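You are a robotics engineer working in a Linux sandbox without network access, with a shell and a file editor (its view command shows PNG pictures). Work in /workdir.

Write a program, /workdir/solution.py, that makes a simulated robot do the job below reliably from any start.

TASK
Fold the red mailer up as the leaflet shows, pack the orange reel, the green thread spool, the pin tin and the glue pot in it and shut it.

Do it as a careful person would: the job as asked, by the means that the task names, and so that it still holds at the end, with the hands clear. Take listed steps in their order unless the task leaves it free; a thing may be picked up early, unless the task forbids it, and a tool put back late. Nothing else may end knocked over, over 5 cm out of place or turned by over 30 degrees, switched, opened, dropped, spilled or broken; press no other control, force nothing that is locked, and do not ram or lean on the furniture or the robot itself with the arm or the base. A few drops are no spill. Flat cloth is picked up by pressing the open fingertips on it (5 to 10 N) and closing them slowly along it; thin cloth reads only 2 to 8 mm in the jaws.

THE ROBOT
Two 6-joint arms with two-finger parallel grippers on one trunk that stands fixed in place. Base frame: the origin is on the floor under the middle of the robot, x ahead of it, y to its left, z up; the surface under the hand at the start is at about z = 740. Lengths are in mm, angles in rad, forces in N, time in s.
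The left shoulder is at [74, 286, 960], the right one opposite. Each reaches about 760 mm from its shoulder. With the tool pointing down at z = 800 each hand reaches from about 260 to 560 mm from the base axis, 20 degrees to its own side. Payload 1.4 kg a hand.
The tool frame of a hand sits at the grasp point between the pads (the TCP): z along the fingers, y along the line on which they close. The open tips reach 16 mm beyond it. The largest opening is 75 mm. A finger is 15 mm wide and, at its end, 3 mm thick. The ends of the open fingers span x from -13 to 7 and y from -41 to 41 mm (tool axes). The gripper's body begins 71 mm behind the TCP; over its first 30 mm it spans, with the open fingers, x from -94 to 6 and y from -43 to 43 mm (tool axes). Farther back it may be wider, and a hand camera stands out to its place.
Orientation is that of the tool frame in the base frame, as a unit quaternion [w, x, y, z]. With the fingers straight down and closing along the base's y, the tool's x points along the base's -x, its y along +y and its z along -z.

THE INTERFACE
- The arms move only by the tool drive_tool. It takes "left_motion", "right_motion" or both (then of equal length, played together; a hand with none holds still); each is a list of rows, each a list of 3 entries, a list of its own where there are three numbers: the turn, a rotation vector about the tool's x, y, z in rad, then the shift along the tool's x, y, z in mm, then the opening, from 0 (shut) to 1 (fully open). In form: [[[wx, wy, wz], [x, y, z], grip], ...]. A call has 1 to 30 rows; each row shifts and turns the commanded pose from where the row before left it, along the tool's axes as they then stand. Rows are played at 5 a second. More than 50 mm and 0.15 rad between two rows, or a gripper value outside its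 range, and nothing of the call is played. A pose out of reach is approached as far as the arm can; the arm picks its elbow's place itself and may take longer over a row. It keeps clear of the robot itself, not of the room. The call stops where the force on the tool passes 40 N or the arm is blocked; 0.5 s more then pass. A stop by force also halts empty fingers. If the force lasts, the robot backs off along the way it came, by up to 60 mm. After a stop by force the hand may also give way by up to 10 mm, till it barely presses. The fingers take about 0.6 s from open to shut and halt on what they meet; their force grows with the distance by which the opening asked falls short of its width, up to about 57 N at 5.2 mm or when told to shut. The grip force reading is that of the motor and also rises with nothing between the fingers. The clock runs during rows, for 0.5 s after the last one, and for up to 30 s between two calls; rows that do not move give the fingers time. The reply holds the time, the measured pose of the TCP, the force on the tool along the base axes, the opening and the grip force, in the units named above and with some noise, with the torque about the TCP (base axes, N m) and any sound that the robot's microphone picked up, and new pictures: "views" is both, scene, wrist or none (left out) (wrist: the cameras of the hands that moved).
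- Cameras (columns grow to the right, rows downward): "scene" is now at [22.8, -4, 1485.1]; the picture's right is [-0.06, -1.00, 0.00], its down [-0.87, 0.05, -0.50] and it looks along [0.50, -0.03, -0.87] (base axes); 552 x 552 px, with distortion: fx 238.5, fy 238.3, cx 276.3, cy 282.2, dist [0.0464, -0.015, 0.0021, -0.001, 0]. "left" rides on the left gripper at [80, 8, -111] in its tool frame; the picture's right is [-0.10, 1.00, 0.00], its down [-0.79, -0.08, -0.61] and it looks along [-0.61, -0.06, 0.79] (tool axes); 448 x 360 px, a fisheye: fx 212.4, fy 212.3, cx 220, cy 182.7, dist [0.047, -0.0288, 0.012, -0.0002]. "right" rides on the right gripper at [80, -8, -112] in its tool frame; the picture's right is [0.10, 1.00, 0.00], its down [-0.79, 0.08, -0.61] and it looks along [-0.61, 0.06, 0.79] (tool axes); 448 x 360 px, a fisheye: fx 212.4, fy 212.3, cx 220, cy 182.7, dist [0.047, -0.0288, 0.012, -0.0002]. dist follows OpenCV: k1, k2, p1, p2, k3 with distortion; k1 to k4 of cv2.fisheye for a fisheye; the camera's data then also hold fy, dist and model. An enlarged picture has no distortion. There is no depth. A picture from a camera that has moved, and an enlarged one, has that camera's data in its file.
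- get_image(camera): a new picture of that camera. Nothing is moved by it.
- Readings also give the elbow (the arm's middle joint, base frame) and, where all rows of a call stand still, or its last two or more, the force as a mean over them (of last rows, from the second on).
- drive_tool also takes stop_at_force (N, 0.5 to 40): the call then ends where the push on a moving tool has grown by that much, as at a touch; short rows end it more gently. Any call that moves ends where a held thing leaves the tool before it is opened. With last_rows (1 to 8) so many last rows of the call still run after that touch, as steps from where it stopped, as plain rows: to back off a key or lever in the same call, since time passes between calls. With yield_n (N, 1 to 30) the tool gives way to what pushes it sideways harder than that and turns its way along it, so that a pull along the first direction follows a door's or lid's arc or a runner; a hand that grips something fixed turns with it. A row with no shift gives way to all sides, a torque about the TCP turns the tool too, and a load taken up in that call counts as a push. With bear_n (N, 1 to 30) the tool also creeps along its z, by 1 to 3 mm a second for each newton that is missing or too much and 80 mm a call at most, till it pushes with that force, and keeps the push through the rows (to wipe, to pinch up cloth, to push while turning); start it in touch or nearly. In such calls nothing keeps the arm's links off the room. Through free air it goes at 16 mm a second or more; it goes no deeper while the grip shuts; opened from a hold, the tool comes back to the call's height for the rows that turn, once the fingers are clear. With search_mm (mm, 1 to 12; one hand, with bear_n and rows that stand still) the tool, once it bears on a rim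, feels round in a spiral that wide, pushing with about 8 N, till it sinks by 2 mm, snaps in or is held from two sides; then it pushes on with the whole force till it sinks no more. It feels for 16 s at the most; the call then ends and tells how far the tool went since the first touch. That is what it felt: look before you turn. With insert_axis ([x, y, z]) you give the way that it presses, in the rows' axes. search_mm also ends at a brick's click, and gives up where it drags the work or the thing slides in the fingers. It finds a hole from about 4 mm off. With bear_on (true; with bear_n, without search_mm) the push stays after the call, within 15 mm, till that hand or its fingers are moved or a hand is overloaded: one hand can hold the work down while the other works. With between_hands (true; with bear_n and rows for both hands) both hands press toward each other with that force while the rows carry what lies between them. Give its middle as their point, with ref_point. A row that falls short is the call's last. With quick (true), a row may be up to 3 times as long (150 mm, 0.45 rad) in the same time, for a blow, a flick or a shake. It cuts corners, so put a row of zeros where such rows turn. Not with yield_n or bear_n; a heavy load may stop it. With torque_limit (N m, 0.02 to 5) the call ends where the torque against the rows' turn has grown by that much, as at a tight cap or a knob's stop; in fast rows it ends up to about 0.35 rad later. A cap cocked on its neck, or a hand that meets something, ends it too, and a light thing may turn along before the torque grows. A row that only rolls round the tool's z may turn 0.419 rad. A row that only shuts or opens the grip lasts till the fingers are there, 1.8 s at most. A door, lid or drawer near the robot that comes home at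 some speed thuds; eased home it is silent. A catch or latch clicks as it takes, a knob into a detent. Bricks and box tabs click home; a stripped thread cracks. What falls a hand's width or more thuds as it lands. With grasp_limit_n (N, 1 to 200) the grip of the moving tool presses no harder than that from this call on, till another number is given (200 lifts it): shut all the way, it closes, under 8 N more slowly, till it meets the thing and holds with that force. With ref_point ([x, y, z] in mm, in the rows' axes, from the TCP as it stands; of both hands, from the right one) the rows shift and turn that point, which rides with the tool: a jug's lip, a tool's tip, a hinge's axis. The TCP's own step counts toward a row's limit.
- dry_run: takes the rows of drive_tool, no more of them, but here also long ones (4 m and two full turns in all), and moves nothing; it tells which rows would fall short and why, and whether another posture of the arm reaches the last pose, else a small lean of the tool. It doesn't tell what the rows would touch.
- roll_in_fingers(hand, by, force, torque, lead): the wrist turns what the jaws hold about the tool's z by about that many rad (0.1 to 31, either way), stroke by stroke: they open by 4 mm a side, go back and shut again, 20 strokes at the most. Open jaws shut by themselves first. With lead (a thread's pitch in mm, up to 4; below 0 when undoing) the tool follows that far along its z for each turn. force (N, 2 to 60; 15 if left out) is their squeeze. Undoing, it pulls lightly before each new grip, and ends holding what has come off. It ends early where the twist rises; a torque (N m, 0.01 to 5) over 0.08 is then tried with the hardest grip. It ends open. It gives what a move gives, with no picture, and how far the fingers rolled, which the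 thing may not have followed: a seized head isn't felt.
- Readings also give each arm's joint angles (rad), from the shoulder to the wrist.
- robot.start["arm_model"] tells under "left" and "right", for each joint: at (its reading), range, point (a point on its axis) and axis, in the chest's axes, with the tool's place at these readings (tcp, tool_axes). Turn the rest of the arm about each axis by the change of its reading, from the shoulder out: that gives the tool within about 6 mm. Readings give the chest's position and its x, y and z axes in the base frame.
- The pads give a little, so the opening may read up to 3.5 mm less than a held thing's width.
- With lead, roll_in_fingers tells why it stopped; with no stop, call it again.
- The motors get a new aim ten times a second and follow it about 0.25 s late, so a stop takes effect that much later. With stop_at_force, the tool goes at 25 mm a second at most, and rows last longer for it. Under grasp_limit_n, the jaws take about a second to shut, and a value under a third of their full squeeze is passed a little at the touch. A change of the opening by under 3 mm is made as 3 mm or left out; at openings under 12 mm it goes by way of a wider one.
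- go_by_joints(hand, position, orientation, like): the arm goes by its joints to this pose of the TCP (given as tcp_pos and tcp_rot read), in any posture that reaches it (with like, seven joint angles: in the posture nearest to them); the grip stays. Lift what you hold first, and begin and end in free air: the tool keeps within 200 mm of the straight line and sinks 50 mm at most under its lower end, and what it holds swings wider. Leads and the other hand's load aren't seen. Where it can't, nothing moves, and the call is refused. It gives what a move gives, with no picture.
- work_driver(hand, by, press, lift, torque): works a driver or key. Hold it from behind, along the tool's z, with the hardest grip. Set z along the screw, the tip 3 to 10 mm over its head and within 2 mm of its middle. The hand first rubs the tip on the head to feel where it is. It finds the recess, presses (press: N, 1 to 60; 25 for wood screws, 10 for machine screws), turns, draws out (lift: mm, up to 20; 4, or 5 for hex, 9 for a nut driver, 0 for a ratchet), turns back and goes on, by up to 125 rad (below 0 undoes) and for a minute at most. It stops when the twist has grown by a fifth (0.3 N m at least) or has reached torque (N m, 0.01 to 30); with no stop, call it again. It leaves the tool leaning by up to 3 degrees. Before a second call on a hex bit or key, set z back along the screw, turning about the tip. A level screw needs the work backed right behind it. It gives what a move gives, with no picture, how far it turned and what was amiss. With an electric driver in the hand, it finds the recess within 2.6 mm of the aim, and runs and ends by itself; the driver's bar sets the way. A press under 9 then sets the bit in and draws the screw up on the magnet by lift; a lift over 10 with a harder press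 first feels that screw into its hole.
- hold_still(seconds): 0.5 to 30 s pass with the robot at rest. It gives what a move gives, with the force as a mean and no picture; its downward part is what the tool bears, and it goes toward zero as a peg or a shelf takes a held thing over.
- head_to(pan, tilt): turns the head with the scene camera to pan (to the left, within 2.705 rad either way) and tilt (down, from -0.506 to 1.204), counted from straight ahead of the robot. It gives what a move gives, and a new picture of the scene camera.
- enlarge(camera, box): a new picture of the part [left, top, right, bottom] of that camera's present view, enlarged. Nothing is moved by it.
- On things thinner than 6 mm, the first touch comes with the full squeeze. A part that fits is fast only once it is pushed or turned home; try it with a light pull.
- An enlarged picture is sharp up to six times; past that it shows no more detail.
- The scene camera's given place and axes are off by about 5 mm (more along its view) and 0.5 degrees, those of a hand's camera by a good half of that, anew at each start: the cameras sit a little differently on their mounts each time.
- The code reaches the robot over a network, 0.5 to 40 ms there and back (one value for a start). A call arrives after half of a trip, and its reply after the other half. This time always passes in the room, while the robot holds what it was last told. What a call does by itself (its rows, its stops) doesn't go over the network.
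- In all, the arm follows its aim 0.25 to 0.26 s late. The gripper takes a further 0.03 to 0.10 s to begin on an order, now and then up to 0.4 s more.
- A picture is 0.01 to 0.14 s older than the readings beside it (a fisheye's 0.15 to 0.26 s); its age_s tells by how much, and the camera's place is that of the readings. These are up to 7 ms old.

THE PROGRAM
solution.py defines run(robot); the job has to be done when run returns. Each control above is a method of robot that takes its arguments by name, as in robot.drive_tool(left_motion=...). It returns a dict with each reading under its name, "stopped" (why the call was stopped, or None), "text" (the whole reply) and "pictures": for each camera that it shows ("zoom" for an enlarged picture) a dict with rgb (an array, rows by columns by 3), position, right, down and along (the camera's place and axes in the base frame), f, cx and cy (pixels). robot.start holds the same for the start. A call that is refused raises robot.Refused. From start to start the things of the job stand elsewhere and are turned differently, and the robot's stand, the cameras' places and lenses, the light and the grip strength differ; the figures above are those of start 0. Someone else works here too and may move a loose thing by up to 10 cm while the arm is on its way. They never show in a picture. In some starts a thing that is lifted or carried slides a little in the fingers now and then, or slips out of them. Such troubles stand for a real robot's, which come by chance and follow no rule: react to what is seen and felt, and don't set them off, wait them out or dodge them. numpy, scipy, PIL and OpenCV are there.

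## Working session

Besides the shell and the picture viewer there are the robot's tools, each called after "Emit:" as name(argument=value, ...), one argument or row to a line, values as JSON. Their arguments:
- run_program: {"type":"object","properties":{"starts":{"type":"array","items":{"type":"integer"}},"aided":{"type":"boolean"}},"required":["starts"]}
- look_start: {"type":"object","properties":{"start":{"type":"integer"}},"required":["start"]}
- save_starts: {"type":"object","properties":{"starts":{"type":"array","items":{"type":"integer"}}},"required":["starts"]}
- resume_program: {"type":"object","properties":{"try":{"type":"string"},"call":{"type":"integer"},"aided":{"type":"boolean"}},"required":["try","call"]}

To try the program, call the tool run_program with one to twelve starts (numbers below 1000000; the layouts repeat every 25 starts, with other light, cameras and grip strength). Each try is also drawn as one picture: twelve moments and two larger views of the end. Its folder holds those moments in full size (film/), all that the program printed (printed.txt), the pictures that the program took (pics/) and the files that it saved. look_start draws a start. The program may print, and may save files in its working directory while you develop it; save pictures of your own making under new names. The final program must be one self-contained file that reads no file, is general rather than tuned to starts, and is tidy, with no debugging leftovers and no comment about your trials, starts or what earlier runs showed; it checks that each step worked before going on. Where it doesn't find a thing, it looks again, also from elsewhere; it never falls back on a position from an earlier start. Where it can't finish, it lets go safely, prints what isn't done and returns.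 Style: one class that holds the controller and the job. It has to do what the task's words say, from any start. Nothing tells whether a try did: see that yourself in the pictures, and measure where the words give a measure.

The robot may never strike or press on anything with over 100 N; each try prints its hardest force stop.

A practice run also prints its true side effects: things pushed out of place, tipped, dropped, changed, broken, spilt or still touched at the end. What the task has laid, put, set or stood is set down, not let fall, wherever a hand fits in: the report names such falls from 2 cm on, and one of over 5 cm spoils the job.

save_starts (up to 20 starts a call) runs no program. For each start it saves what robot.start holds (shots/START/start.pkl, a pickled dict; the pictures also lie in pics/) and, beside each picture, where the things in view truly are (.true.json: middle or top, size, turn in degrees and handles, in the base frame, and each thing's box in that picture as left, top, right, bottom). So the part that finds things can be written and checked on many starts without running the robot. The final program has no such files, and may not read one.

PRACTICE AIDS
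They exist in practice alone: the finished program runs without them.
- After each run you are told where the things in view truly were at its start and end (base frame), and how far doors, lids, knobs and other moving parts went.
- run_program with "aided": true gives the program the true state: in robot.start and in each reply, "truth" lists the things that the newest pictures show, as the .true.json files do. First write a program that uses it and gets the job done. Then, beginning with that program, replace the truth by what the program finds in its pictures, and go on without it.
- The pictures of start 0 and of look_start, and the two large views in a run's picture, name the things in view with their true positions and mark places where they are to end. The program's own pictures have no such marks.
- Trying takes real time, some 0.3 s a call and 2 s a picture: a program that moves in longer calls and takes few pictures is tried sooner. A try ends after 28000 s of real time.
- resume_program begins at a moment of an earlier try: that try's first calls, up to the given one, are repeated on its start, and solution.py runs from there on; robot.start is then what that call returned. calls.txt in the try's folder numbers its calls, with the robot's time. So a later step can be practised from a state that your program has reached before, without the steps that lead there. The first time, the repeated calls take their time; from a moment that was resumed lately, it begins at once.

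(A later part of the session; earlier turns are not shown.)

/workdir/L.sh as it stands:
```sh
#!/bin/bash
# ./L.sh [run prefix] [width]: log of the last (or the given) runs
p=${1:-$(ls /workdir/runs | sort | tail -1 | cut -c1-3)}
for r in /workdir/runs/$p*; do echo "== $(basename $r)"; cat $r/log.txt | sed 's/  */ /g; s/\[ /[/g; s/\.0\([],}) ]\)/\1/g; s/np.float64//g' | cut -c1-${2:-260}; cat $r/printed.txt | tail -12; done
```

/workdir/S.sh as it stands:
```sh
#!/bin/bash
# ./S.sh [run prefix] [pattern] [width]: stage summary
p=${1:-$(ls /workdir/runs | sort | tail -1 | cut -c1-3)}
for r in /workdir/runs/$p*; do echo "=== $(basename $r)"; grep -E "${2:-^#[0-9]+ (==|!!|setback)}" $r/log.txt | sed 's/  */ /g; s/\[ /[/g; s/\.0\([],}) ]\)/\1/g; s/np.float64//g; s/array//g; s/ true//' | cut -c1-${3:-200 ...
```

Emit:
run_program(
  starts=[0,2,5,11,13,16,18,20],
  aided=true,
)

```text
start 0: the program ran to its end; ended at 854 s after 471 calls; force stops 0; side effects: none; picture: runs/074_start0/film.png
truly, at the start (base frame, mm): red mailer middle [451.0, -97.0, 741.0], turned -70.0 degrees; orange reel middle [391.0, 200.0, 748.0], turned 45.0 degrees; red mailer inside top [455.0, -96.0, 743.0], turned -70.0 degrees; green thread spool middle [435.0, 292.0, 753.0], turned -106.0 degrees; pin tin middle [441.0, -368.0, 748.0], turned -40.0 degrees; glue pot middle [523.0, -369.0, 753.0], turned 74.0 degrees; red mailer front wall middle [370.0, -126.0, 741.0], turned to 0.0 degrees (shut 90.0, open 0.0); red mailer right front ear middle [410.0, -234.0, 741.0], turned to -0.0 degrees (shut 90.0, open 0.0); red mailer left front ear middle [332.0, -18.0, 741.0], turned to -0.0 degrees (shut 90.0, open 0.0); red mailer left inner wall middle [387.0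, 80.0, 741.0], turned to 0.0 degrees (shut 90.0, open 0.0); red mailer left wall top middle [398.0, 50.0, 741.0], turned to 0.0 degrees (shut 90.0, open 0.0); red mailer right outer wall middle [493.0, -213.0, 741.0], turned to -0.0 degrees (shut 90.0, open 0.0); red mailer left outer wall middle [409.0, 19.0, 741.0], turned to -0.0 degrees (shut 90.0, open 0.0); red mailer right wall top middle [504.0, -243.0, 741.0], turned to 0.0 degrees (shut 90.0, open 0.0); red mailer right inner wall middle [515.0, -274.0, 741.0], turned to 0.0 degrees (shut 90.0, open 0.0); red mailer back wall middle [532.0, -68.0, 741.0], turned to -0.0 degrees (shut 90.0, open 0.0)
truly, at the end (base frame, mm): red mailer middle [410.0, -2.0, 741.0], turned -90.0 degrees; orange reel middle [509.0, 359.0, 748.0], turned 60.0 degrees; red mailer inside top [414.0, -2.0, 743.0], turned -90.0 degrees; green thread spool middle [406.0, 345.0, 753.0], turned -106.0 degrees; pin tin middle [477.0, -408.0, 748.0], turned -91.0 degrees; glue pot middle [382.0, -457.0, 753.0], turned 89.0 degrees; red mailer right inner wall middle [411.0, -190.0, 742.0], turned to -0.1 degrees (shut 90.0, open 0.0); red mailer left inner wall middle [409.0, 186.0, 742.0], turned to -0.1 degrees (shut 90.0, open 0.0); red mailer right wall top middle [411.0, -158.0, 742.0], turned to -0.0 degrees (shut 90.0, open 0.0); red mailer left wall top middle [409.0, 154.0, 742.0], turned to -0.1 degrees (shut 90.0, open 0.0)
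truly, parts that move: red mailer front wall turns from 90 (shut) to 0 (open) degrees: 0 at the start, 0 to 151 on the way, 81.9 at the end; red mailer right front ear turns from 90 (shut) to 0 (open) degrees: -0 at the start, -36.6 to 162.2 on the way, 87.9 at the end; red mailer left front ear turns from 90 (shut) to 0 (open) degrees: -0 at the start, -36.6 to 164.9 on the way, 89.8 at the end; red mailer left inner wall turns from 90 (shut) to 0 (open) degrees: 0 at the start, -0.1 to 0.1 on the way, -0.1 at the end; red mailer left wall top turns from 90 (shut) to 0 (open) degrees: 0 at the start, -0.1 to 0 on the way, -0.1 at the end; red mailer right outer wall turns from 90 (shut) to 0 (open) degrees: -0 at the start, -0 to 0.5 on the way, 0.1 at the end; red mailer left outer wall turns from 90 (shut) to 0 (open) degrees: -0 at the start, -0 to 0.9 on the way, 0.4 at the end; red mailer right wall top turns from 90 (shut) to 0 (open) degrees: 0 at the start, 0 to 0.2 on the way, -0 at the end
Setback: the edge of the card cannot be lifted
Not done: turning in the left ears, rolling the right side, rolling the left side, folding the right wing, folding the left wing, packing the pin tin, packing the orange reel, packing the glue pot, packing the green thread spool, shutting the lid

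start 2: the program ran to its end; ended at 820 s after 451 calls; force stops 0; side effects: none; picture: runs/074_start2/film.png
truly, at the start (base frame, mm): red mailer middle [475.0, -39.0, 741.0], turned 80.0 degrees; orange reel middle [267.0, 203.0, 748.0], turned -173.0 degrees; red mailer inside top [471.0, -38.0, 743.0], turned 80.0 degrees; green thread spool middle [379.0, 257.0, 753.0], turned 112.0 degrees; pin tin middle [363.0, -286.0, 748.0], turned 83.0 degrees; glue pot middle [577.0, -236.0, 753.0], turned 164.0 degrees; red mailer right lid wing middle [324.0, 93.0, 741.0], turned to 0.0 degrees (shut 90.0, open 0.0); red mailer right back ear middle [412.0, 89.0, 741.0], turned to 0.0 degrees (shut 90.0, open 0.0); red mailer left lid wing middle [288.0, -111.0, 741.0], turned to 0.0 degrees (shut 90.0, open 0.0); red mailer lid middle [307.0, -9.0, 741.0], turned to -0.0 degrees (shut 90.0, open 0.0); red mailer left back ear middle [372.0, -137.0, 741.0], turned to 0.0 degrees (shut 90.0, open 0.0); red mailer tuck flap middle [228.0, 5.0, 741.0], turned to -0.0 degrees (shut 90.0, open 0.0); red mailer back wall middle [390.0, -24.0, 741.0], turned to -0.0 degrees (shut 90.0, open 0.0); red mailer right outer wall middle [497.0, 82.0, 741.0], turned to -0.0 degrees (shut 90.0, open 0.0); red mailer right wall top middle [502.0, 114.0, 741.0], turned to 0.0 degrees (shut 90.0, open 0.0); red mailer left outer wall middle [454.0, -160.0, 741.0], turned to -0.0 degrees (shut 90.0, open 0.0)
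truly, at the end (base frame, mm): red mailer middle [413.0, -2.0, 741.0], turned -90.0 degrees; orange reel middle [518.0, 358.0, 748.0], turned -83.0 degrees; red mailer inside top [417.0, -2.0, 743.0], turned -90.0 degrees; green thread spool middle [410.0, 346.0, 753.0], turned 74.0 degrees; pin tin middle [409.0, -408.0, 748.0], turned 92.0 degrees; glue pot middle [518.0, -401.0, 753.0], turned 163.0 degrees; red mailer right inner wall middle [414.0, -190.0, 742.0], turned to -0.1 degrees (shut 90.0, open 0.0); red mailer left inner wall middle [412.0, 186.0, 742.0], turned to -0.0 degrees (shut 90.0, open 0.0); red mailer right wall top middle [414.0, -158.0, 742.0], turned to -0.1 degrees (shut 90.0, open 0.0); red mailer left wall top middle [413.0, 154.0, 742.0], turned to 0.0 degrees (shut 90.0, open 0.0)
truly, parts that move: red mailer right lid wing turns from 90 (shut) to 0 (open) degrees: 0 at the start, 0 to 0.1 on the way, 0 at the end; red mailer right back ear turns from 90 (shut) to 0 (open) degrees: 0 at the start, -73.6 to 166.7 on the way, 87 at the end; red mailer left lid wing turns from 90 (shut) to 0 (open) degrees: 0 at the start, 0 to 0.4 on the way, 0 at the end; red mailer lid turns from 90 (shut) to 0 (open) degrees: -0 at the start, -11.7 to 14.3 on the way, -0.2 at the end; red mailer left back ear turns from 90 (shut) to 0 (open) degrees: 0 at the start, -73.6 to 28.9 on the way, 4.9 at the end; red mailer tuck flap turns from 90 (shut) to 0 (open) degrees: -0 at the start, -0.1 to 45.2 on the way, 16.2 at the end; red mailer back wall turns from 90 (shut) to 0 (open) degrees: -0 at the start, -0 to 161.8 on the way, 80.8 at the end; red mailer right outer wall turns from 90 (shut) to 0 (open) degrees: -0 at the start, -0 to 0.8 on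 the way, 0.1 at the end
Not done: turning in the left ears, rolling the right side, rolling the left side, folding the right wing, folding the left wing, packing the pin tin, packing the orange reel, packing the glue pot, packing the green thread spool, shutting the lid

start 5: the program ran to its end; ended at 793 s after 429 calls; force stops 0; side effects: none; picture: runs/074_start5/film.png
truly, at the start (base frame, mm): red mailer middle [426.0, 31.0, 741.0], turned -86.0 degrees; orange reel middle [574.0, 230.0, 748.0], turned -153.0 degrees; red mailer inside top [430.0, 32.0, 743.0], turned -86.0 degrees; green thread spool middle [436.0, 372.0, 753.0], turned 53.0 degrees; pin tin middle [379.0, -299.0, 748.0], turned 17.0 degrees; glue pot middle [532.0, -209.0, 753.0], turned -68.0 degrees; red mailer left front ear middle [333.0, 139.0, 741.0], turned to -0.0 degrees (shut 90.0, open 0.0); red mailer right front ear middle [350.0, -90.0, 741.0], turned to -0.0 degrees (shut 90.0, open 0.0); red mailer left wall top middle [414.0, 187.0, 741.0], turned to 0.0 degrees (shut 90.0, open 0.0); red mailer left outer wall middle [416.0, 154.0, 741.0], turned to -0.0 degrees (shut 90.0, open 0.0); red mailer left inner wall middle [411.0, 219.0, 741.0], turned to 0.0 degrees (shut 90.0, open 0.0); red mailer front wall middle [340.0, 25.0, 741.0], turned to 0.0 degrees (shut 90.0, open 0.0); red mailer right wall top middle [437.0, -124.0, 741.0], turned to 0.0 degrees (shut 90.0, open 0.0); red mailer right outer wall middle [435.0, -91.0, 741.0], turned to -0.0 degrees (shut 90.0, open 0.0); red mailer right inner wall middle [440.0, -156.0, 741.0], turned to 0.0 degrees (shut 90.0, open 0.0); red mailer left back ear middle [501.0, 152.0, 741.0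], turned to 0.0 degrees (shut 90.0, open 0.0)
truly, at the end (base frame, mm): red mailer middle [409.0, -2.0, 741.0], turned -90.0 degrees; orange reel middle [543.0, 357.0, 748.0], turned -138.0 degrees; red mailer inside top [413.0, -2.0, 743.0], turned -90.0 degrees; green thread spool middle [436.0, 372.0, 753.0], turned 53.0 degrees; pin tin middle [407.0, -404.0, 748.0], turned -92.0 degrees; glue pot middle [513.0, -404.0, 753.0], turned -83.0 degrees; red mailer left inner wall middle [409.0, 186.0, 742.0], turned to -0.0 degrees (shut 90.0, open 0.0); red mailer right inner wall middle [409.0, -190.0, 742.0], turned to -0.0 degrees (shut 90.0, open 0.0); red mailer left wall top middle [409.0, 154.0, 742.0], turned to 0.0 degrees (shut 90.0, open 0.0); red mailer right wall top middle [409.0, -158.0, 742.0], turned to -0.1 degrees (shut 90.0, open 0.0)
truly, parts that move: red mailer left front ear turns from 90 (shut) to 0 (open) degrees: -0 at the start, -36.2 to 167.9 on the way, 90.3 at the end; red mailer right front ear turns from 90 (shut) to 0 (open) degrees: -0 at the start, -36.2 to 163.7 on the way, 88.1 at the end; red mailer left wall top turns from 90 (shut) to 0 (open) degrees: 0 at the start, 0 to 0.2 on the way, 0 at the end; red mailer left outer wall turns from 90 (shut) to 0 (open) degrees: -0 at the start, -0 to 0.8 on the way, 0 at the end; red mailer left inner wall turns from 90 (shut) to 0 (open) degrees: 0 at the start, -0.1 to 0 on the way, -0 at the end; red mailer front wall turns from 90 (shut) to 0 (open) degrees: 0 at the start, 0 to 151 on the way, 82.6 at the end; red mailer right wall top turns from 90 (shut) to 0 (open) degrees: 0 at the start, -0.1 to 0 on the way, -0.1 at the end; red mailer right outer wall turns from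 90 (shut) to 0 (open) degrees: -0 at the start, -0 to 0.7 on the way, 0.1 at the end
Not done: turning in the left ears, rolling the right side, rolling the left side, folding the right wing, folding the left wing, packing the pin tin, packing the orange reel, packing the glue pot, packing the green thread spool, shutting the lid

start 11: the program ran to its end; ended at 926 s after 510 calls; force stops 0; side effects: none; picture: runs/074_start11/film.png
truly, at the start (base frame, mm): red mailer middle [396.0, -145.0, 741.0], turned -81.0 degrees; orange reel middle [459.0, 253.0, 748.0], turned 139.0 degrees; red mailer inside top [400.0, -144.0, 743.0], turned -81.0 degrees; green thread spool middle [539.0, 73.0, 753.0], turned -165.0 degrees; pin tin middle [489.0, -415.0, 748.0], turned 164.0 degrees; glue pot middle [708.0, -226.0, 753.0], turned -157.0 degrees; red mailer right front ear middle [331.0, -272.0, 741.0], turned to -0.0 degrees (shut 90.0, open 0.0); red mailer front wall middle [311.0, -159.0, 741.0], turned to 0.0 degrees (shut 90.0, open 0.0); red mailer left inner wall middle [365.0, 41.0, 741.0], turned to 0.0 degrees (shut 90.0, open 0.0); red mailer right outer wall middle [416.0, -266.0, 741.0], turned to -0.0 degrees (shut 90.0, open 0.0); red mailer left wall top middle [370.0, 9.0, 741.0], turned to 0.0 degrees (shut 90.0, open 0.0); red mailer right wall top middle [421.0, -298.0, 741.0], turned to 0.0 degrees (shut 90.0, open 0.0); red mailer left outer wall middle [376.0, -23.0, 741.0], turned to -0.0 degrees (shut 90.0, open 0.0); red mailer left front ear middle [293.0, -45.0, 741.0], turned to -0.0 degrees (shut 90.0, open 0.0); red mailer right inner wall middle [426.0, -330.0, 741.0], turned to 0.0 degrees (shut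 90.0, open 0.0); red mailer right back ear middle [498.0, -244.0, 741.0], turned to 0.0 degrees (shut 90.0, open 0.0)
truly, at the end (base frame, mm): red mailer middle [407.0, -3.0, 741.0], turned -90.0 degrees; orange reel middle [409.0, 357.0, 748.0], turned 140.0 degrees; red mailer inside top [411.0, -3.0, 743.0], turned -90.0 degrees; green thread spool middle [517.0, 347.0, 753.0], turned -135.0 degrees; pin tin middle [489.0, -415.0, 748.0], turned 164.0 degrees; glue pot middle [390.0, -416.0, 753.0], turned 163.0 degrees; red mailer right inner wall middle [407.0, -191.0, 742.0], turned to -0.1 degrees (shut 90.0, open 0.0); red mailer left inner wall middle [407.0, 185.0, 742.0], turned to -0.1 degrees (shut 90.0, open 0.0); red mailer right wall top middle [407.0, -159.0, 742.0], turned to -0.1 degrees (shut 90.0, open 0.0); red mailer left wall top middle [407.0, 153.0, 742.0], turned to -0.1 degrees (shut 90.0, open 0.0)
truly, parts that move: red mailer right front ear turns from 90 (shut) to 0 (open) degrees: -0 at the start, -53.4 to 166.5 on the way, 89.8 at the end; red mailer front wall turns from 90 (shut) to 0 (open) degrees: 0 at the start, 0 to 154.8 on the way, 83.2 at the end; red mailer left inner wall turns from 90 (shut) to 0 (open) degrees: 0 at the start, -0.1 to 0.1 on the way, -0.1 at the end; red mailer right outer wall turns from 90 (shut) to 0 (open) degrees: -0 at the start, -0 to 0.8 on the way, 0.1 at the end; red mailer left wall top turns from 90 (shut) to 0 (open) degrees: 0 at the start, -0.1 to 0 on the way, -0.1 at the end; red mailer right wall top turns from 90 (shut) to 0 (open) degrees: 0 at the start, -0.2 to 0 on the way, -0.1 at the end; red mailer left outer wall turns from 90 (shut) to 0 (open) degrees: -0 at the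 start, -0 to 0.6 on the way, 0.2 at the end; red mailer left front ear turns from 90 (shut) to 0 (open) degrees: -0 at the start, -53.4 to 167.1 on the way, 90.4 at the end
Setback: the edge of the card cannot be lifted
Not done: turning in the left ears, rolling the right side, rolling the left side, folding the right wing, folding the left wing, packing the pin tin, packing the orange reel, packing the glue pot, packing the green thread spool, shutting the lid

start 13: the program ran to its end; ended at 608 s after 344 calls; force stops 0; side effects: none; picture: runs/074_start13/film.png
truly, at the start (base frame, mm): red mailer middle [337.0, -34.0, 741.0], turned -105.0 degrees; orange reel middle [446.0, 334.0, 748.0], turned 167.0 degrees; red mailer inside top [340.0, -35.0, 743.0], turned -105.0 degrees; green thread spool middle [328.0, 351.0, 753.0], turned 114.0 degrees; pin tin middle [312.0, -332.0, 748.0], turned 51.0 degrees; glue pot middle [457.0, -304.0, 753.0], turned -109.0 degrees; red mailer left front ear middle [284.0, 98.0, 741.0], turned to -0.0 degrees (shut 90.0, open 0.0); red mailer front wall middle [254.0, -12.0, 741.0], turned to 0.0 degrees (shut 90.0, open 0.0); red mailer right front ear middle [225.0, -124.0, 741.0], turned to -0.0 degrees (shut 90.0, open 0.0); red mailer left outer wall middle [368.0, 84.0, 741.0], turned to -0.0 degrees (shut 90.0, open 0.0); red mailer right outer wall middle [305.0, -153.0, 741.0], turned to -0.0 degrees (shut 90.0, open 0.0); red mailer left wall top middle [377.0, 116.0, 741.0], turned to 0.0 degrees (shut 90.0, open 0.0); red mailer right wall top middle [296.0, -185.0, 741.0], turned to 0.0 degrees (shut 90.0, open 0.0); red mailer left inner wall middle [385.0, 147.0, 741.0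], turned to 0.0 degrees (shut 90.0, open 0.0); red mailer right inner wall middle [288.0, -216.0, 741.0], turned to 0.0 degrees (shut 90.0, open 0.0); red mailer right back ear middle [389.0, -167.0, 741.0], turned to 0.0 degrees (shut 90.0, open 0.0)
truly, at the end (base frame, mm): red mailer middle [468.0, -100.0, 765.0], turned -72.0 degrees; orange reel middle [433.0, 357.0, 748.0], turned 166.0 degrees; red mailer inside top [472.0, -99.0, 765.0], turned -72.0 degrees; green thread spool middle [328.0, 351.0, 753.0], turned 114.0 degrees; pin tin middle [411.0, -405.0, 748.0], turned 90.0 degrees; glue pot middle [520.0, -401.0, 753.0], turned -109.0 degrees; red mailer right inner wall middle [525.0, -279.0, 765.0], turned to -0.1 degrees (shut 90.0, open 0.0); red mailer right wall top middle [516.0, -248.0, 765.0], turned to -0.0 degrees (shut 90.0, open 0.0); red mailer right front ear middle [478.0, -192.0, 807.0], turned to 88.1 degrees (shut 90.0, open 0.0); red mailer right outer wall middle [506.0, -217.0, 765.0], turned to 0.1 degrees (shut 90.0, open 0.0); red mailer front wall middle [428.0, -113.0, 816.0], turned to 84.1 degrees (shut 90.0, open 0.0)
truly, parts that move: red mailer left front ear turns from 90 (shut) to 0 (open) degrees: -0 at the start, -42.3 to 163.2 on the way, 88.5 at the end; red mailer front wall turns from 90 (shut) to 0 (open) degrees: 0 at the start, 0 to 152.4 on the way, 84.1 at the end; red mailer right front ear turns from 90 (shut) to 0 (open) degrees: -0 at the start, -42.3 to 163.9 on the way, 88.1 at the end; red mailer left outer wall turns from 90 (shut) to 0 (open) degrees: -0 at the start, -0 to 0.9 on the way, 0.3 at the end; red mailer right outer wall turns from 90 (shut) to 0 (open) degrees: -0 at the start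, -0 to 0.3 on the way, 0.1 at the end; red mailer left wall top turns from 90 (shut) to 0 (open) degrees: 0 at the start, -0.2 to 0 on the way, -0.1 at the end; red mailer right wall top turns from 90 (shut) to 0 (open) degrees: 0 at the start, 0 to 0 on the way, -0 at the end; red mailer left inner wall turns from 90 (shut) to 0 (open) degrees: 0 at the start, 0 to 0.3 on the way, -0 at the end
Setback: the mailer has moved
Setback: the box does not come into place
Setback: the box does not come into place
Not done: turning in the left ears, rolling the right side, rolling the left side, folding the right wing, folding the left wing, packing the pin tin, packing the orange reel, packing the glue pot, packing the green thread spool, shutting the lid

start 16: the program ran to its end; ended at 652 s after 353 calls; force stops 0; side effects: none; picture: runs/074_start16/film.png
truly, at the start (base frame, mm): red mailer middle [407.0, 78.0, 741.0], turned -111.0 degrees; orange reel middle [296.0, 398.0, 748.0], turned 172.0 degrees; red mailer inside top [411.0, 77.0, 743.0], turned -111.0 degrees; green thread spool middle [435.0, 336.0, 753.0], turned 124.0 degrees; pin tin middle [534.0, -257.0, 748.0], turned -82.0 degrees; glue pot middle [448.0, -187.0, 753.0], turned -139.0 degrees; red mailer right inner wall middle [340.0, -97.0, 741.0], turned to 0.0 degrees (shut 90.0, open 0.0); red mailer right wall top middle [351.0, -67.0, 741.0], turned to 0.0 degrees (shut 90.0, open 0.0); red mailer right outer wall middle [363.0, -36.0, 741.0], turned to -0.0 degrees (shut 90.0, open 0.0); red mailer right front ear middle [287.0, 1.0, 741.0], turned to -0.0 degrees (shut 90.0, open 0.0); red mailer left front ear middle [369.0, 216.0, 741.0], turned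 to -0.0 degrees (shut 90.0, open 0.0); red mailer right back ear middle [445.0, -59.0, 741.0], turned to 0.0 degrees (shut 90.0, open 0.0); red mailer front wall middle [327.0, 109.0, 741.0], turned to 0.0 degrees (shut 90.0, open 0.0); red mailer left outer wall middle [451.0, 193.0, 741.0], turned to -0.0 degrees (shut 90.0, open 0.0); red mailer left wall top middle [462.0, 224.0, 741.0], turned to 0.0 degrees (shut 90.0, open 0.0); red mailer left inner wall middle [474.0, 254.0, 741.0], turned to 0.0 degrees (shut 90.0, open 0.0)
truly, at the end (base frame, mm): red mailer middle [415.0, 1.0, 741.0], turned -90.0 degrees; orange reel middle [296.0, 398.0, 748.0], turned 172.0 degrees; red mailer inside top [419.0, 1.0, 743.0], turned -90.0 degrees; green thread spool middle [435.0, 336.0, 753.0], turned 124.0 degrees; pin tin middle [409.0, -406.0, 748.0], turned -93.0 degrees; glue pot middle [511.0, -407.0, 753.0], turned -153.0 degrees; red mailer left inner wall middle [416.0, 189.0, 742.0], turned to -0.1 degrees (shut 90.0, open 0.0); red mailer right inner wall middle [415.0, -187.0, 742.0], turned to -0.0 degrees (shut 90.0, open 0.0); red mailer left wall top middle [415.0, 157.0, 742.0], turned to -0.1 degrees (shut 90.0, open 0.0); red mailer right wall top middle [415.0, -155.0, 742.0], turned to 0.0 degrees (shut 90.0, open 0.0); red mailer left front ear middle [347.0, 114.0, 768.0], turned to -19.4 degrees (shut 90.0, open 0.0)
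truly, parts that move: red mailer right inner wall turns from 90 (shut) to 0 (open) degrees: 0 at the start, -0.2 to 0 on the way, -0 at the end; red mailer right wall top turns from 90 (shut) to 0 (open) degrees: 0 at the start, -0.2 to 0.1 on the way, 0 at the end; red mailer right outer wall turns from 90 (shut) to 0 (open) degrees: -0 at the start, -0 to 0.9 on the way, 0 at the end; red mailer right front ear turns from 90 (shut) to 0 (open) degrees: -0 at the start, -40.5 to 160.6 on the way, 87.4 at the end; red mailer left front ear turns from 90 (shut) to 0 (open) degrees: -0 at the start, -40.5 to -0 on the way, -19.4 at the end; red mailer right back ear turns from 90 (shut) to 0 (open) degrees: 0 at the start, -51.3 to 37.7 on the way, 6.5 at the end; red mailer front wall turns from 90 (shut) to 0 (open) degrees: 0 at the start, 0 to 152 on the way, 82.6 at the end; red mailer left outer wall turns from 90 (shut) to 0 (open) degrees: -0 at the start, -0 to 0.4 on the way, 0.3 at the end
Not done: turning in the right ears, turning in the left ears, rolling the right side, rolling the left side, folding the right wing, folding the left wing, packing the pin tin, packing the orange reel, packing the glue pot, packing the green thread spool, shutting the lid

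start 18: the program ran to its end; ended at 857 s after 467 calls; force stops 0; side effects: none; picture: runs/074_start18/film.png
truly, at the start (base frame, mm): red mailer middle [498.0, -161.0, 741.0], turned 66.0 degrees; orange reel middle [488.0, 201.0, 748.0], turned -167.0 degrees; red mailer inside top [495.0, -159.0, 743.0], turned 66.0 degrees; green thread spool middle [523.0, 111.0, 753.0], turned -72.0 degrees; pin tin middle [413.0, -429.0, 748.0], turned 74.0 degrees; glue pot middle [701.0, -281.0, 753.0], turned -92.0 degrees; red mailer left lid wing middle [300.0, -185.0, 741.0], turned to 0.0 degrees (shut 90.0, open 0.0); red mailer left back ear middle [374.0, -231.0, 741.0], turned to 0.0 degrees (shut 90.0, open 0.0); red mailer left wall top middle [434.0, -303.0, 741.0], turned to 0.0 degrees (shut 90.0, open 0.0); red mailer left inner wall middle [421.0, -332.0, 741.0], turned to 0.0 degrees (shut 90.0, open 0.0); red mailer left outer wall middle [448.0, -273.0, 741.0], turned to -0.0 degrees (shut 90.0, open 0.0); red mailer lid middle [343.0, -91.0, 741.0], turned to -0.0 degrees (shut 90.0, open 0.0); red mailer back wall middle [420.0, -125.0, 741.0], turned to -0.0 degrees (shut 90.0, open 0.0); red mailer tuck flap middle [269.0, -58.0, 741.0], turned to -0.0 degrees (shut 90.0, open 0.0); red mailer left front ear middle [528.0, -300.0, 741.0], turned to -0.0 degrees (shut 90.0, open 0.0); red mailer right lid wing middle [385.0, 4.0, 741.0], turned to 0.0 degrees (shut 90.0, open 0.0)
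truly, at the end (base frame, mm): red mailer middle [411.0, -2.0, 741.0], turned -90.0 degrees; orange reel middle [408.0, 354.0, 748.0], turned -153.0 degrees; red mailer inside top [415.0, -2.0, 743.0], turned -90.0 degrees; green thread spool middle [518.0, 348.0, 753.0], turned -56.0 degrees; pin tin middle [413.0, -429.0, 748.0], turned 74.0 degrees; glue pot middle [524.0, -433.0, 753.0], turned -83.0 degrees; red mailer right inner wall middle [412.0, -190.0, 742.0], turned to -0.1 degrees (shut 90.0, open 0.0); red mailer left inner wall middle [410.0, 186.0, 742.0], turned to -0.1 degrees (shut 90.0, open 0.0); red mailer right wall top middle [412.0, -158.0, 742.0], turned to -0.0 degrees (shut 90.0, open 0.0); red mailer left wall top middle [411.0, 154.0, 742.0], turned to 0.0 degrees (shut 90.0, open 0.0)
truly, parts that move: red mailer left lid wing turns from 90 (shut) to 0 (open) degrees: 0 at the start, 0 to 0.4 on the way, 0.1 at the end; red mailer left back ear turns from 90 (shut) to 0 (open) degrees: 0 at the start, -73 to 41 on the way, 5.6 at the end; red mailer left wall top turns from 90 (shut) to 0 (open) degrees: 0 at the start, -0.1 to 0.1 on the way, 0 at the end; red mailer left inner wall turns from 90 (shut) to 0 (open) degrees: 0 at the start, -0.1 to 0 on the way, -0.1 at the end; red mailer left outer wall turns from 90 (shut) to 0 (open) degrees: -0 at the start, -0 to 0.7 on the way, 0 at the end; red mailer lid turns from 90 (shut) to 0 (open) degrees: -0 at the start, -12.3 to 12.4 on the way, -0.2 at the end; red mailer back wall turns from 90 (shut) to 0 (open) degrees: -0 at the start, -0 to 161.4 on the way, 81.6 at the end; red mailer tuck flap turns from 90 (shut) to 0 (open) degrees: -0 at the start, -0 to 46 on the way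, 16.6 at the end
Not done: turning in the left ears, rolling the right side, rolling the left side, folding the right wing, folding the left wing, packing the pin tin, packing the orange reel, packing the glue pot, packing the green thread spool, shutting the lid

start 20: the program ran to its end; ended at 88 s after 87 calls; force stops 0; side effects: none; picture: runs/074_start20/film.png
truly, at the start (base frame, mm): red mailer middle [521.0, 46.0, 741.0], turned 146.0 degrees; orange reel middle [313.0, 358.0, 748.0], turned 40.0 degrees; red mailer inside top [519.0, 42.0, 743.0], turned 146.0 degrees; green thread spool middle [298.0, 229.0, 753.0], turned -120.0 degrees; pin tin middle [404.0, -301.0, 748.0], turned -32.0 degrees; glue pot middle [549.0, -244.0, 753.0], turned 87.0 degrees; red mailer right inner wall middle [366.0, 151.0, 741.0], turned to 0.0 degrees (shut 90.0, open 0.0); red mailer right wall top middle [392.0, 133.0, 741.0], turned to 0.0 degrees (shut 90.0, open 0.0); red mailer right outer wall middle [419.0, 115.0, 741.0], turned to -0.0 degrees (shut 90.0, open 0.0); red mailer right back ear middle [379.0, 40.0, 741.0], turned to 0.0 degrees (shut 90.0, open 0.0); red mailer right lid wing middle [339.0, -38.0, 741.0], turned to 0.0 degrees (shut 90.0, open 0.0); red mailer right front ear middle [474.0, 180.0, 741.0], turned to -0.0 degrees (shut 90.0, open 0.0); red mailer tuck flap middle [380.0, -162.0, 741.0], turned to -0.0 degrees (shut 90.0, open 0.0); red mailer back wall middle [473.0, -26.0, 741.0], turned to -0.0 degrees (shut 90.0, open 0.0); red mailer lid middle [425.0, -95.0, 741.0], turned to -0.0 degrees (shut 90.0, open 0.0); red mailer front wall middle [569.0, 117.0, 741.0], turned to 0.0 degrees (shut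 90.0, open 0.0)
truly, at the end (base frame, mm): red mailer middle [521.0, 46.0, 741.0], turned 146.0 degrees; orange reel middle [313.0, 358.0, 748.0], turned 40.0 degrees; red mailer inside top [519.0, 42.0, 743.0], turned 146.0 degrees; green thread spool middle [298.0, 229.0, 753.0], turned -120.0 degrees; pin tin middle [404.0, -301.0, 748.0], turned -32.0 degrees; glue pot middle [549.0, -244.0, 753.0], turned 87.0 degrees; red mailer tuck flap middle [380.0, -162.0, 741.0], turned to -0.0 degrees (shut 90.0, open 0.0); red mailer right inner wall middle [366.0, 151.0, 741.0], turned to 0.0 degrees (shut 90.0, open 0.0); red mailer right front ear middle [474.0, 180.0, 741.0], turned to -0.0 degrees (shut 90.0, open 0.0)
truly, parts that move: red mailer right inner wall turns from 90 (shut) to 0 (open) degrees: 0 at the start, 0 to 0 on the way, 0 at the end; red mailer right wall top turns from 90 (shut) to 0 (open) degrees: 0 at the start, 0 to 0 on the way, 0 at the end; red mailer right outer wall turns from 90 (shut) to 0 (open) degrees: -0 at the start, -0 to -0 on the way, -0 at the end; red mailer right back ear turns from 90 (shut) to 0 (open) degrees: 0 at the start, 0 to 0 on the way, 0 at the end; red mailer right lid wing turns from 90 (shut) to 0 (open) degrees: 0 at the start, 0 to 0 on the way, 0 at the end; red mailer right front ear turns from 90 (shut) to 0 (open) degrees: -0 at the start, -0 to -0 on the way, -0 at the end; red mailer tuck flap turns from 90 (shut) to 0 (open) degrees: -0 at the start, -0 to -0 on the way, -0 at the end; red mailer back wall turns from 90 (shut) to 0 (open) degrees: -0 at the start, -0 to -0 on the way, -0 at the end
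Setback: the green thread spool is not to be seen
Setback: the green thread spool is not to be seen
Setback: the green thread spool is not to be seen
Setback: the green thread spool is not to be seen
Not done: making room for it, creasing the tuck flap, raising the front and back walls, turning in the right ears, turning in the left ears, rolling the right side, rolling the left side, folding the right wing, folding the left wing, packing the pin tin, packing the orange reel, packing the glue pot, packing the green thread spool, shutting the lid
```

```bash
cd /workdir && ./S.sh "" '^#[0-9]+ (==|!! [^m])' 150
```

```text
=== 074_start0
#45 == cal | [451, -97] -70 t0 
#116 == lane | [451, -97] -70 t0 
#196 == SETBACK the edge of the card cannot be lifted
#197 == | [403, 29] 180 t0 tfl=35
#207 == flap | [403, 29] 180 t0 tfl=35
#266 == walls | [410, 44] -178 t0 rfre=-18
#335 == ears1 | [410, -1] -90 t0 lefre=-18
#344 !! the left forearm leant on something, up to 7 N
#345 !! the left forearm leant on something, up to 7 N
#381 == failed | [411, -1] -90 t0 
#411 == failed | [410, -2] -90 t0 
#421 !! the left forearm leant on something, up to 6 N
#441 == failed | [410, -2] -90 t0 
#471 == failed | [410, -2] -90 t0 
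Setback: the edge of the card cannot be lifted
Not done: turning in the left ears, rolling the right side, rolling the left side, folding the right wing, folding the left wing, packing the pin tin, packing the orange reel, packing the glue pot, packing the green thread spool, shutting the lid
=== 074_start11
#45 == cal | [396, -145] -81 t0 
#103 == lane | [396, -145] -81 t0 
#214 == flap | [405, 22] -177 t0 tfl=21
#250 == SETBACK the edge of the card cannot be lifted
#251 == | [406, 23] -177 t0 frw=36
#261 == failed | [406, 22] -177 t0 tfl=21
#305 == walls | [410, 18] -175 t0 
#374 == ears1 | [408, 0] -90 t0 lefre=-26
#420 == failed | [408, -1] -90 t0 
#450 == failed | [408, -1] -90 t0 
#480 == failed | [407, -2] -90 t0 
#510 == failed | [407, -3] -90 t0 
Setback: the edge of the card cannot be lifted
Not done: turning in the left ears, rolling the right side, rolling the left side, folding the right wing, folding the left wing, packing the pin tin, packing the orange reel, packing the glue pot, packing the green thread spool, shutting the lid
=== 074_start13
#46 == cal | [337, -34] -105 t0 
#102 == lane | [337, -34] -105 t0 
#159 == flap | [402, 32] -180 t0 tfl=20
#211 == walls | [409, 22] -177 t0 
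#280 == ears1 | [411, 1] -90 t0 lefre=-20
#326 == failed | [413, -4] -89 t24 
#331 == SETBACK the mailer has moved
#332 == | [462, -98] -72 t20 lefre=89 frw=82 lebe=46 bw=25 rfre=88 rbe=85
#338 == failed | [468, -100] -72 t24 rfre=88 frw=84
#339 == SETBACK the box does not come into place
#340 == | [468, -100] -72 t24 rfre=88 frw=84
#341 == failed | [468, -100] -72 t24 rfre=88 frw=84
#342 == SETBACK the box does not come into place
#343 == | [468, -100] -72 t24 rfre=88 frw=84
#344 == failed | [468, -100] -72 t24 rfre=88 frw=84
Setback: the mailer has moved
Setback: the box does not come into place
Setback: the box does not come into place
Not done: turning in the left ears, rolling the right side, rolling the left side, folding the right wing, folding the left wing, packing the pin tin, packing the orange reel, packing the glue pot, packing the green thread spool, shutting the lid
=== 074_start16
#45 == cal | [407, 78] -111 t0 
#86 == lane | [407, 78] -111 t0 
#135 == flap | [392, 33] -179 t0 tfl=36
#194 == walls | [396, 39] -178 t0 
#263 == failed | [414, 1] -90 t0 lefre=-20
#293 == failed | [415, 1] -90 t0 lefre=-19
#323 == failed | [415, 1] -90 t0 lefre=-19
#353 == failed | [415, 1] -90 t0 lefre=-19
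Not done: turning in the right ears, turning in the left ears, rolling the right side, rolling the left side, folding the right wing, folding the left wing, packing the pin tin, packing the orange reel, packing the glue pot, packing the green thread spool, shutting the lid
=== 074_start18
#45 == cal | [498, -161] 66 t0 
#101 == lane | [498, -161] 66 t0 
#162 == flap | [406, 26] 179 t0 tfl=20
#214 == walls | [409, 21] 180 t0 
#283 == ears1 | [411, 0] -90 t0 lefre=-27
#329 == failed | [410, -1] -90 t0 
#375 == failed | [411, -1] -90 t0 
#421 == failed | [411, -2] -90 t0 
#467 == failed | [411, -2] -90 t0 
Not done: turning in the left ears, rolling the right side, rolling the left side, folding the right wing, folding the left wing, packing the pin tin, packing the orange reel, packing the glue pot, packing the green thread spool, shutting the lid
=== 074_start2
#45 == cal | [475, -39] 80 t0 
#118 == lane | [475, -39] 80 t0 
#186 == flap | [402, 30] 179 t0 tfl=19
#246 == walls | [405, 27] -180 t0 
#315 == ears1 | [411, -2] -90 t0 lefre=-22
#361 == failed | [412, -2] -90 t0 
#391 == failed | [413, -2] -90 t0 
#421 == failed | [413, -2] -90 t0 
#451 == failed | [413, -2] -90 t0 
Not done: turning in the left ears, rolling the right side, rolling the left side, folding the right wing, folding the left wing, packing the pin tin, packing the orange reel, packing the glue pot, packing the green thread spool, shutting the lid
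=== 074_start20
#45 == cal | [521, 46] 146 t0 
#56 == SETBACK the green thread spool is not to be seen
#57 == | [521, 46] 146 t0 
#57 == failed | [521, 46] 146 t0 
#66 == SETBACK the green thread spool is not to be seen
#67 == | [521, 46] 146 t0 
#67 == failed | [521, 46] 146 t0 
#76 == SETBACK the green thread spool is not to be seen
#77 == | [521, 46] 146 t0 
#77 == failed | [521, 46] 146 t0 
#86 == SETBACK the green thread spool is not to be seen
#87 == | [521, 46] 146 t0 
#87 == failed | [521, 46] 146 t0 
Setback: the green thread spool is not to be seen
Setback: the green thread spool is not to be seen
Setback: the green thread spool is not to be seen
Setback: the green thread spool is not to be seen
Not done: making room for it, creasing the tuck flap, raising the front and back walls, turning in the right ears, turning in the left ears, rolling the right side, rolling the left side, folding the right wing, folding the left wing, packing the pin tin, packing the orange reel, packing the glue pot, packing the green thread spool, shutting the lid
=== 074_start5
#45 == cal | [426, 31] -86 t0 
#101 == lane | [426, 31] -86 t0 
#145 == failed | [393, 29] -180 t0 tfl=4
#164 == flap | [393, 29] -180 t0 tfl=36
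#224 == walls | [395, 25] -180 t0 
#293 == ears1 | [411, 1] -90 t0 lefre=-18
#339 == failed | [410, 0] -90 t0 
#369 == failed | [410, -1] -90 t0 
#399 == failed | [409, -2] -90 t0 
#429 == failed | [409, -2] -90 t0 
Not done: turning in the left ears, rolling the right side, rolling the left side, folding the right wing, folding the left wing, packing the pin tin, packing the orange reel, packing the glue pot, packing the green thread spool, shutting the lid
```

```bash
cd /workdir && ./S.sh 074 'pry' 170 | grep -v "^Not\|^Setback" | sed 's/| \[[^]]*\] -\?[0-9]* t0//' | cut -c1-110 | awk '/===/{print;next}{printf "%s %s %s %s z%s; ", $1,$3,$4,$5,$9} END{print ""}' | sed 's/\]//g' | fold -w 230
```

```text
=== 074_start0
#172 11 51.4 tfl=12 z11.8; #173 121 39.4 tfl=4 z35.9; #180 16 50.3 tfl=20 z15.8; #181 63 37.7 tfl=68 z35.5; #188 63 18.0 tfl=71 z18.1; #195 58 15.6 tfl=69 z15.3; #219 13 54.8 frw=12 z14.2; #220 102 44.5 frw=4 z45.6; #227 16 53.2 f
rw=20 z16.7; #228 31 52.9 frw=34 z29.5; #229 51 53.2 frw=52 z43.; === 074_start11
#205 10 49.1 tfl=10 z10.7; #206 18 49.1 tfl=17 z17.1; #207 26 49.8 tfl=25 z23.7; #208 36 49.4 tfl=35 z30.8; #209 48 49.8 tfl=48 z39.; #226 13 54.5 frw=12 z14.2; #227 108 51.4 frw=5 z50.8; #234 19 52.5 frw=23 z19.4; #235 74 43.4 fr
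w=74 z43.7; #242 73 31.4 frw=72 z32.; #249 73 32.3 frw=72 z32.8; === 074_start13
#151 11 49.5 tfl=12 z11.9; #152 22 49.9 tfl=22 z20.8; #153 33 49.9 tfl=32 z28.8; #154 46 51.0 tfl=46 z38.8; #171 13 55.6 frw=12 z14.5; #172 25 56.3 frw=25 z26.1; #173 40 56.8 frw=39 z38.3; #174 57 56.9 frw=58 z49.9; === 074_start1
6
#120 13 48.7 tfl=12 z13.; #121 114 35.8 tfl=3 z34.7; #128 15 48.5 tfl=17 z14.6; #129 30 48.7 tfl=31 z26.; #130 71 39.8 tfl=73 z39.6; #147 14 53.0 frw=12 z14.4; #148 27 53.9 frw=24 z26.2; #149 101 50.0 frw=6 z51.2; #156 20 51.1 frw
=22 z19.2; #157 47 48.4 frw=49 z37.4; === 074_start18
#154 10 49.5 tfl=11 z10.2; #155 23 49.5 tfl=24 z21.; #156 34 49.5 tfl=35 z29.9; #157 46 49.5 tfl=46 z37.5; #174 12 55.4 frw=11 z13.5; #175 24 55.9 frw=23 z24.6; #176 34 56.1 frw=33 z33.7; #177 45 56.8 frw=44 z42.3; === 074_start2
#169 9 50.1 tfl=9 z10.1; #170 121 37.5 r ze; #177 12 49.9 tfl=10 z12.2; #178 22 50.0 tfl=19 z21.1; #179 29 50.7 tfl=27 z26.7; #180 38 50.4 tfl=35 z32.8; #181 48 51.1 tfl=45 z39.8; #198 11 53.9 frw=10 z12.4; #199 20 54.2 frw=18 z20
.5; #200 105 48.5 frw=4 z48.9; #207 15 52.5 frw=17 z15.5; #208 33 52.7 frw=34 z30.7; #209 68 44.3 frw=69 z43.1; === 074_start20
=== 074_start5
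#138 11 50.4 tfl=12 z11.4; #139 37 37.0 tfl=4 z24.2; #140 107 43.3 tfl=4 z43.5; #157 15 48.6 tfl=18 z14.7; #158 31 48.3 tfl=34 z27.1; #159 68 36.6 tfl=71 z35.9; #176 14 53.5 frw=11 z14.7; #177 21 54.5 frw=19 z21.9; #178 101 49.0 f
rw=5 z50.1; #185 16 52.0 frw=19 z16.7; #186 35 52.2 frw=36 z32.3; #187 77 44.3 frw=76 z45.1; 
```

```bash
cd /workdir && ./L.sh 074_start13 220 | sed -n '/== ears1/,/SETBACK/p'; ./L.sh 074_start20 150 | sed -n '/== cal/,/SETBACK/p'; ./L.sh 074_start0 200 | grep -B3 -A3 forearm | head -20
```

```text
#280 == ears1 | true [411, 1] -90 t0 lefre=-20
#281 survey [410.8 -0.7 -90. ] {'back': 80} 294 0.96 0.035 | true [411, 1] -90 t0 lefre=-20
#284 survey [410.8 -0.8 -90. ] {} 238 0.97 0.042 | true [411, 1] -90 t0 frw=82 rfre=88 rbe=85 bw=80 tfl=16 lefre=-20
#287 hold r [32.2 6.8 1.2] e [2.2 -3.2 -1.8] F [-2.5 -0.6 23.9] w 0.0
#288 survey [410.9 -0.7 -90. ] {} 249 0.97 0.037 | true [411, 1] -90 t0 bw=80 frw=82 rbe=85 rfre=88 lebe=-36
#302 ear l [-57.8 45.8 19.9] e [-1.7 4.2 3.3] F [-2.6 -5. 4.1] w 0.0
#303 | true [411, 1] -90 t0 lebe=87 frw=82 rfre=88 bw=7 rbe=85 lefre=-20
#304 left| true [411, 1] -90 t0 frw=82 rfre=88 bw=23 rbe=85 lebe=46 l [-218.1 40.6 81.2] e [-0. 6.6 1.2] F [3.7 -5.7 2. ] w 0.0
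#318 ear l [-57.5 -41.6 18.1] e [-1. -4.3 0.7] F [-0.8 5.6 -3.7] w 0.0
#319 | true [411, 1] -90 t0 lefre=163 frw=83 rfre=88 bw=23 rbe=85 lebe=46
#320 left| true [411, 1] -90 t0 frw=83 rfre=88 bw=23 rbe=85 lefre=88 l [-218. -30.3 81.5] e [0. 3.6 1.5] F [4. -5. 2.1] w 0.0
#326 survey [440. -3.5 -89. ] {'back': 84} 129 0.72 0.156 | true [413, -4] -89 t24 
#326 gauge front 77 0.03
#326 gauge ('front ear', -1) 85 0.25
#326 gauge ('back ear', -1) 32.5 0.1
#326 == failed | true [413, -4] -89 t24 
#327 survey [440.1 -4.2 -89.1] {'back': 84} 126 0.68 0.155 | true [413, -4] -89 t24 
#330 survey [481.7 -94.8 -71.8] {} 78 0.76 0.232 | true [462, -99] -72 t20 lefre=89 frw=82 lebe=46 bw=25 rfre=88 rbe=85
#331 survey [482.7 -94.3 -71.9] {} 72 0.71 0.239 | true [462, -98] -72 t20 lefre=89 frw=82 lebe=46 bw=25 rfre=88 rbe=85
#331 == SETBACK the mailer has moved
#45 == cal | true [521, 46] 146 t0 
#46 table edge 250 y -750 745.0
#46 lane (-380, 330)
#47 spot pin tin 0 None
#48 spot pin tin 0.9 (array([410. , -301.7]), 'err', array([6. , -0.7]), 0)
#49 spot orange reel 0.7 (array([318. , 360.6]), 'err', array([5. , 2.6]), '')
#50 spot glue pot 0 None
#51 spot glue pot 0.92 (array([555.2, -245. ]), 'err', array([6.2, -1. ]), '')
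#52 spot green thread spool 0.45 (array([305.2, 232.4]), 'err', array([7.2, 3.4]), '')
#53 spot green thread spool 0 None
#54 spot green thread spool 0.32 (array([304.8, 229.3]), 'err', array([6.8, 0.3]), '')
#55 spot green thread spool 0 None
#56 spot green thread spool 0 None
#56 == SETBACK the green thread spool is not to be seen
#339 survey [411. -1.2 -89.9] {} 241 0.98 0.046 | true [410, -1] -90 t0 frw=81 rfre=88 rbe=87 li=6 bw=77 tfl=28 lefre=-18
#342 hold r [41.1 0.8 -0.9] e [11.1 -9.2 -3.9] F [-0.3 -2. 26.1] w 0 dq [2 -137 -68 -143 105 -3]
#343 survey [411.2 -1.1 -89.9] {} 250 0.98 0.041 | true [410, -1] -90 t0 rfre=88 frw=81 rbe=87 bw=77 li=6
#344 !! the left forearm leant on something, up to 7 N
#345 !! the left forearm leant on something, up to 7 N
#357 ear l [-58.2 47.4 19.3] e [0.8 11.6 8.6] F [-3.5 -4. 4.4] w 0 dq [-6 -21 13 -28 -18 -14]
#358 | true [410, -1] -90 t0 lebe=5 rfre=88 frw=81 rbe=87 bw=79 lefre=-18
#359 left| true [410, -1] -90 t0 rfre=88 frw=81 rbe=87 bw=79 li=6 lebe=5 l [-217.5 39.2 79.2] e [0.5 5.3 -0.8] F [4.9 -6.2 1.8] w 0.0
--
#415 survey [411.7 -1.7 -89.8] {} 212 0.96 0.049 | true [410, -2] -90 t0 frw=82 rfre=88 li=6 rbe=86 bw=80 lefre=90 tfl=28
#418 hold r [37.2 4.3 0.7] e [7.2 -5.7 -2.3] F [0.1 -0.5 25.8] w 0 dq [4 -135 -73 -158 105 -2]
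#419 survey [411.9 -1.6 -89.8] {} 228 0.96 0.045 | true [410, -1] -90 t0 bw=80 frw=82 rbe=86 rfre=88 li=6 lefre=90
#421 !! the left forearm leant on something, up to 6 N
#433 ear l [-58.5 46.3 20.4] e [1. 11.5 9.1] F [-2.8 -3. 4.3] w 0 dq [-4 -27 14 23 -13 -12]
#434 | true [411, -1] -90 t0 lebe=7 bw=79 frw=82 rbe=86 rfre=88 lefre=90
#435 left| true [411, -1] -90 t0 bw=79 frw=82 rbe=86 rfre=88 li=6 lefre=90 l [-218.1 38.6 79.9] e [-0.1 4.7 -0.1] F [3.9 -6.5 2.5] w 0.0
```

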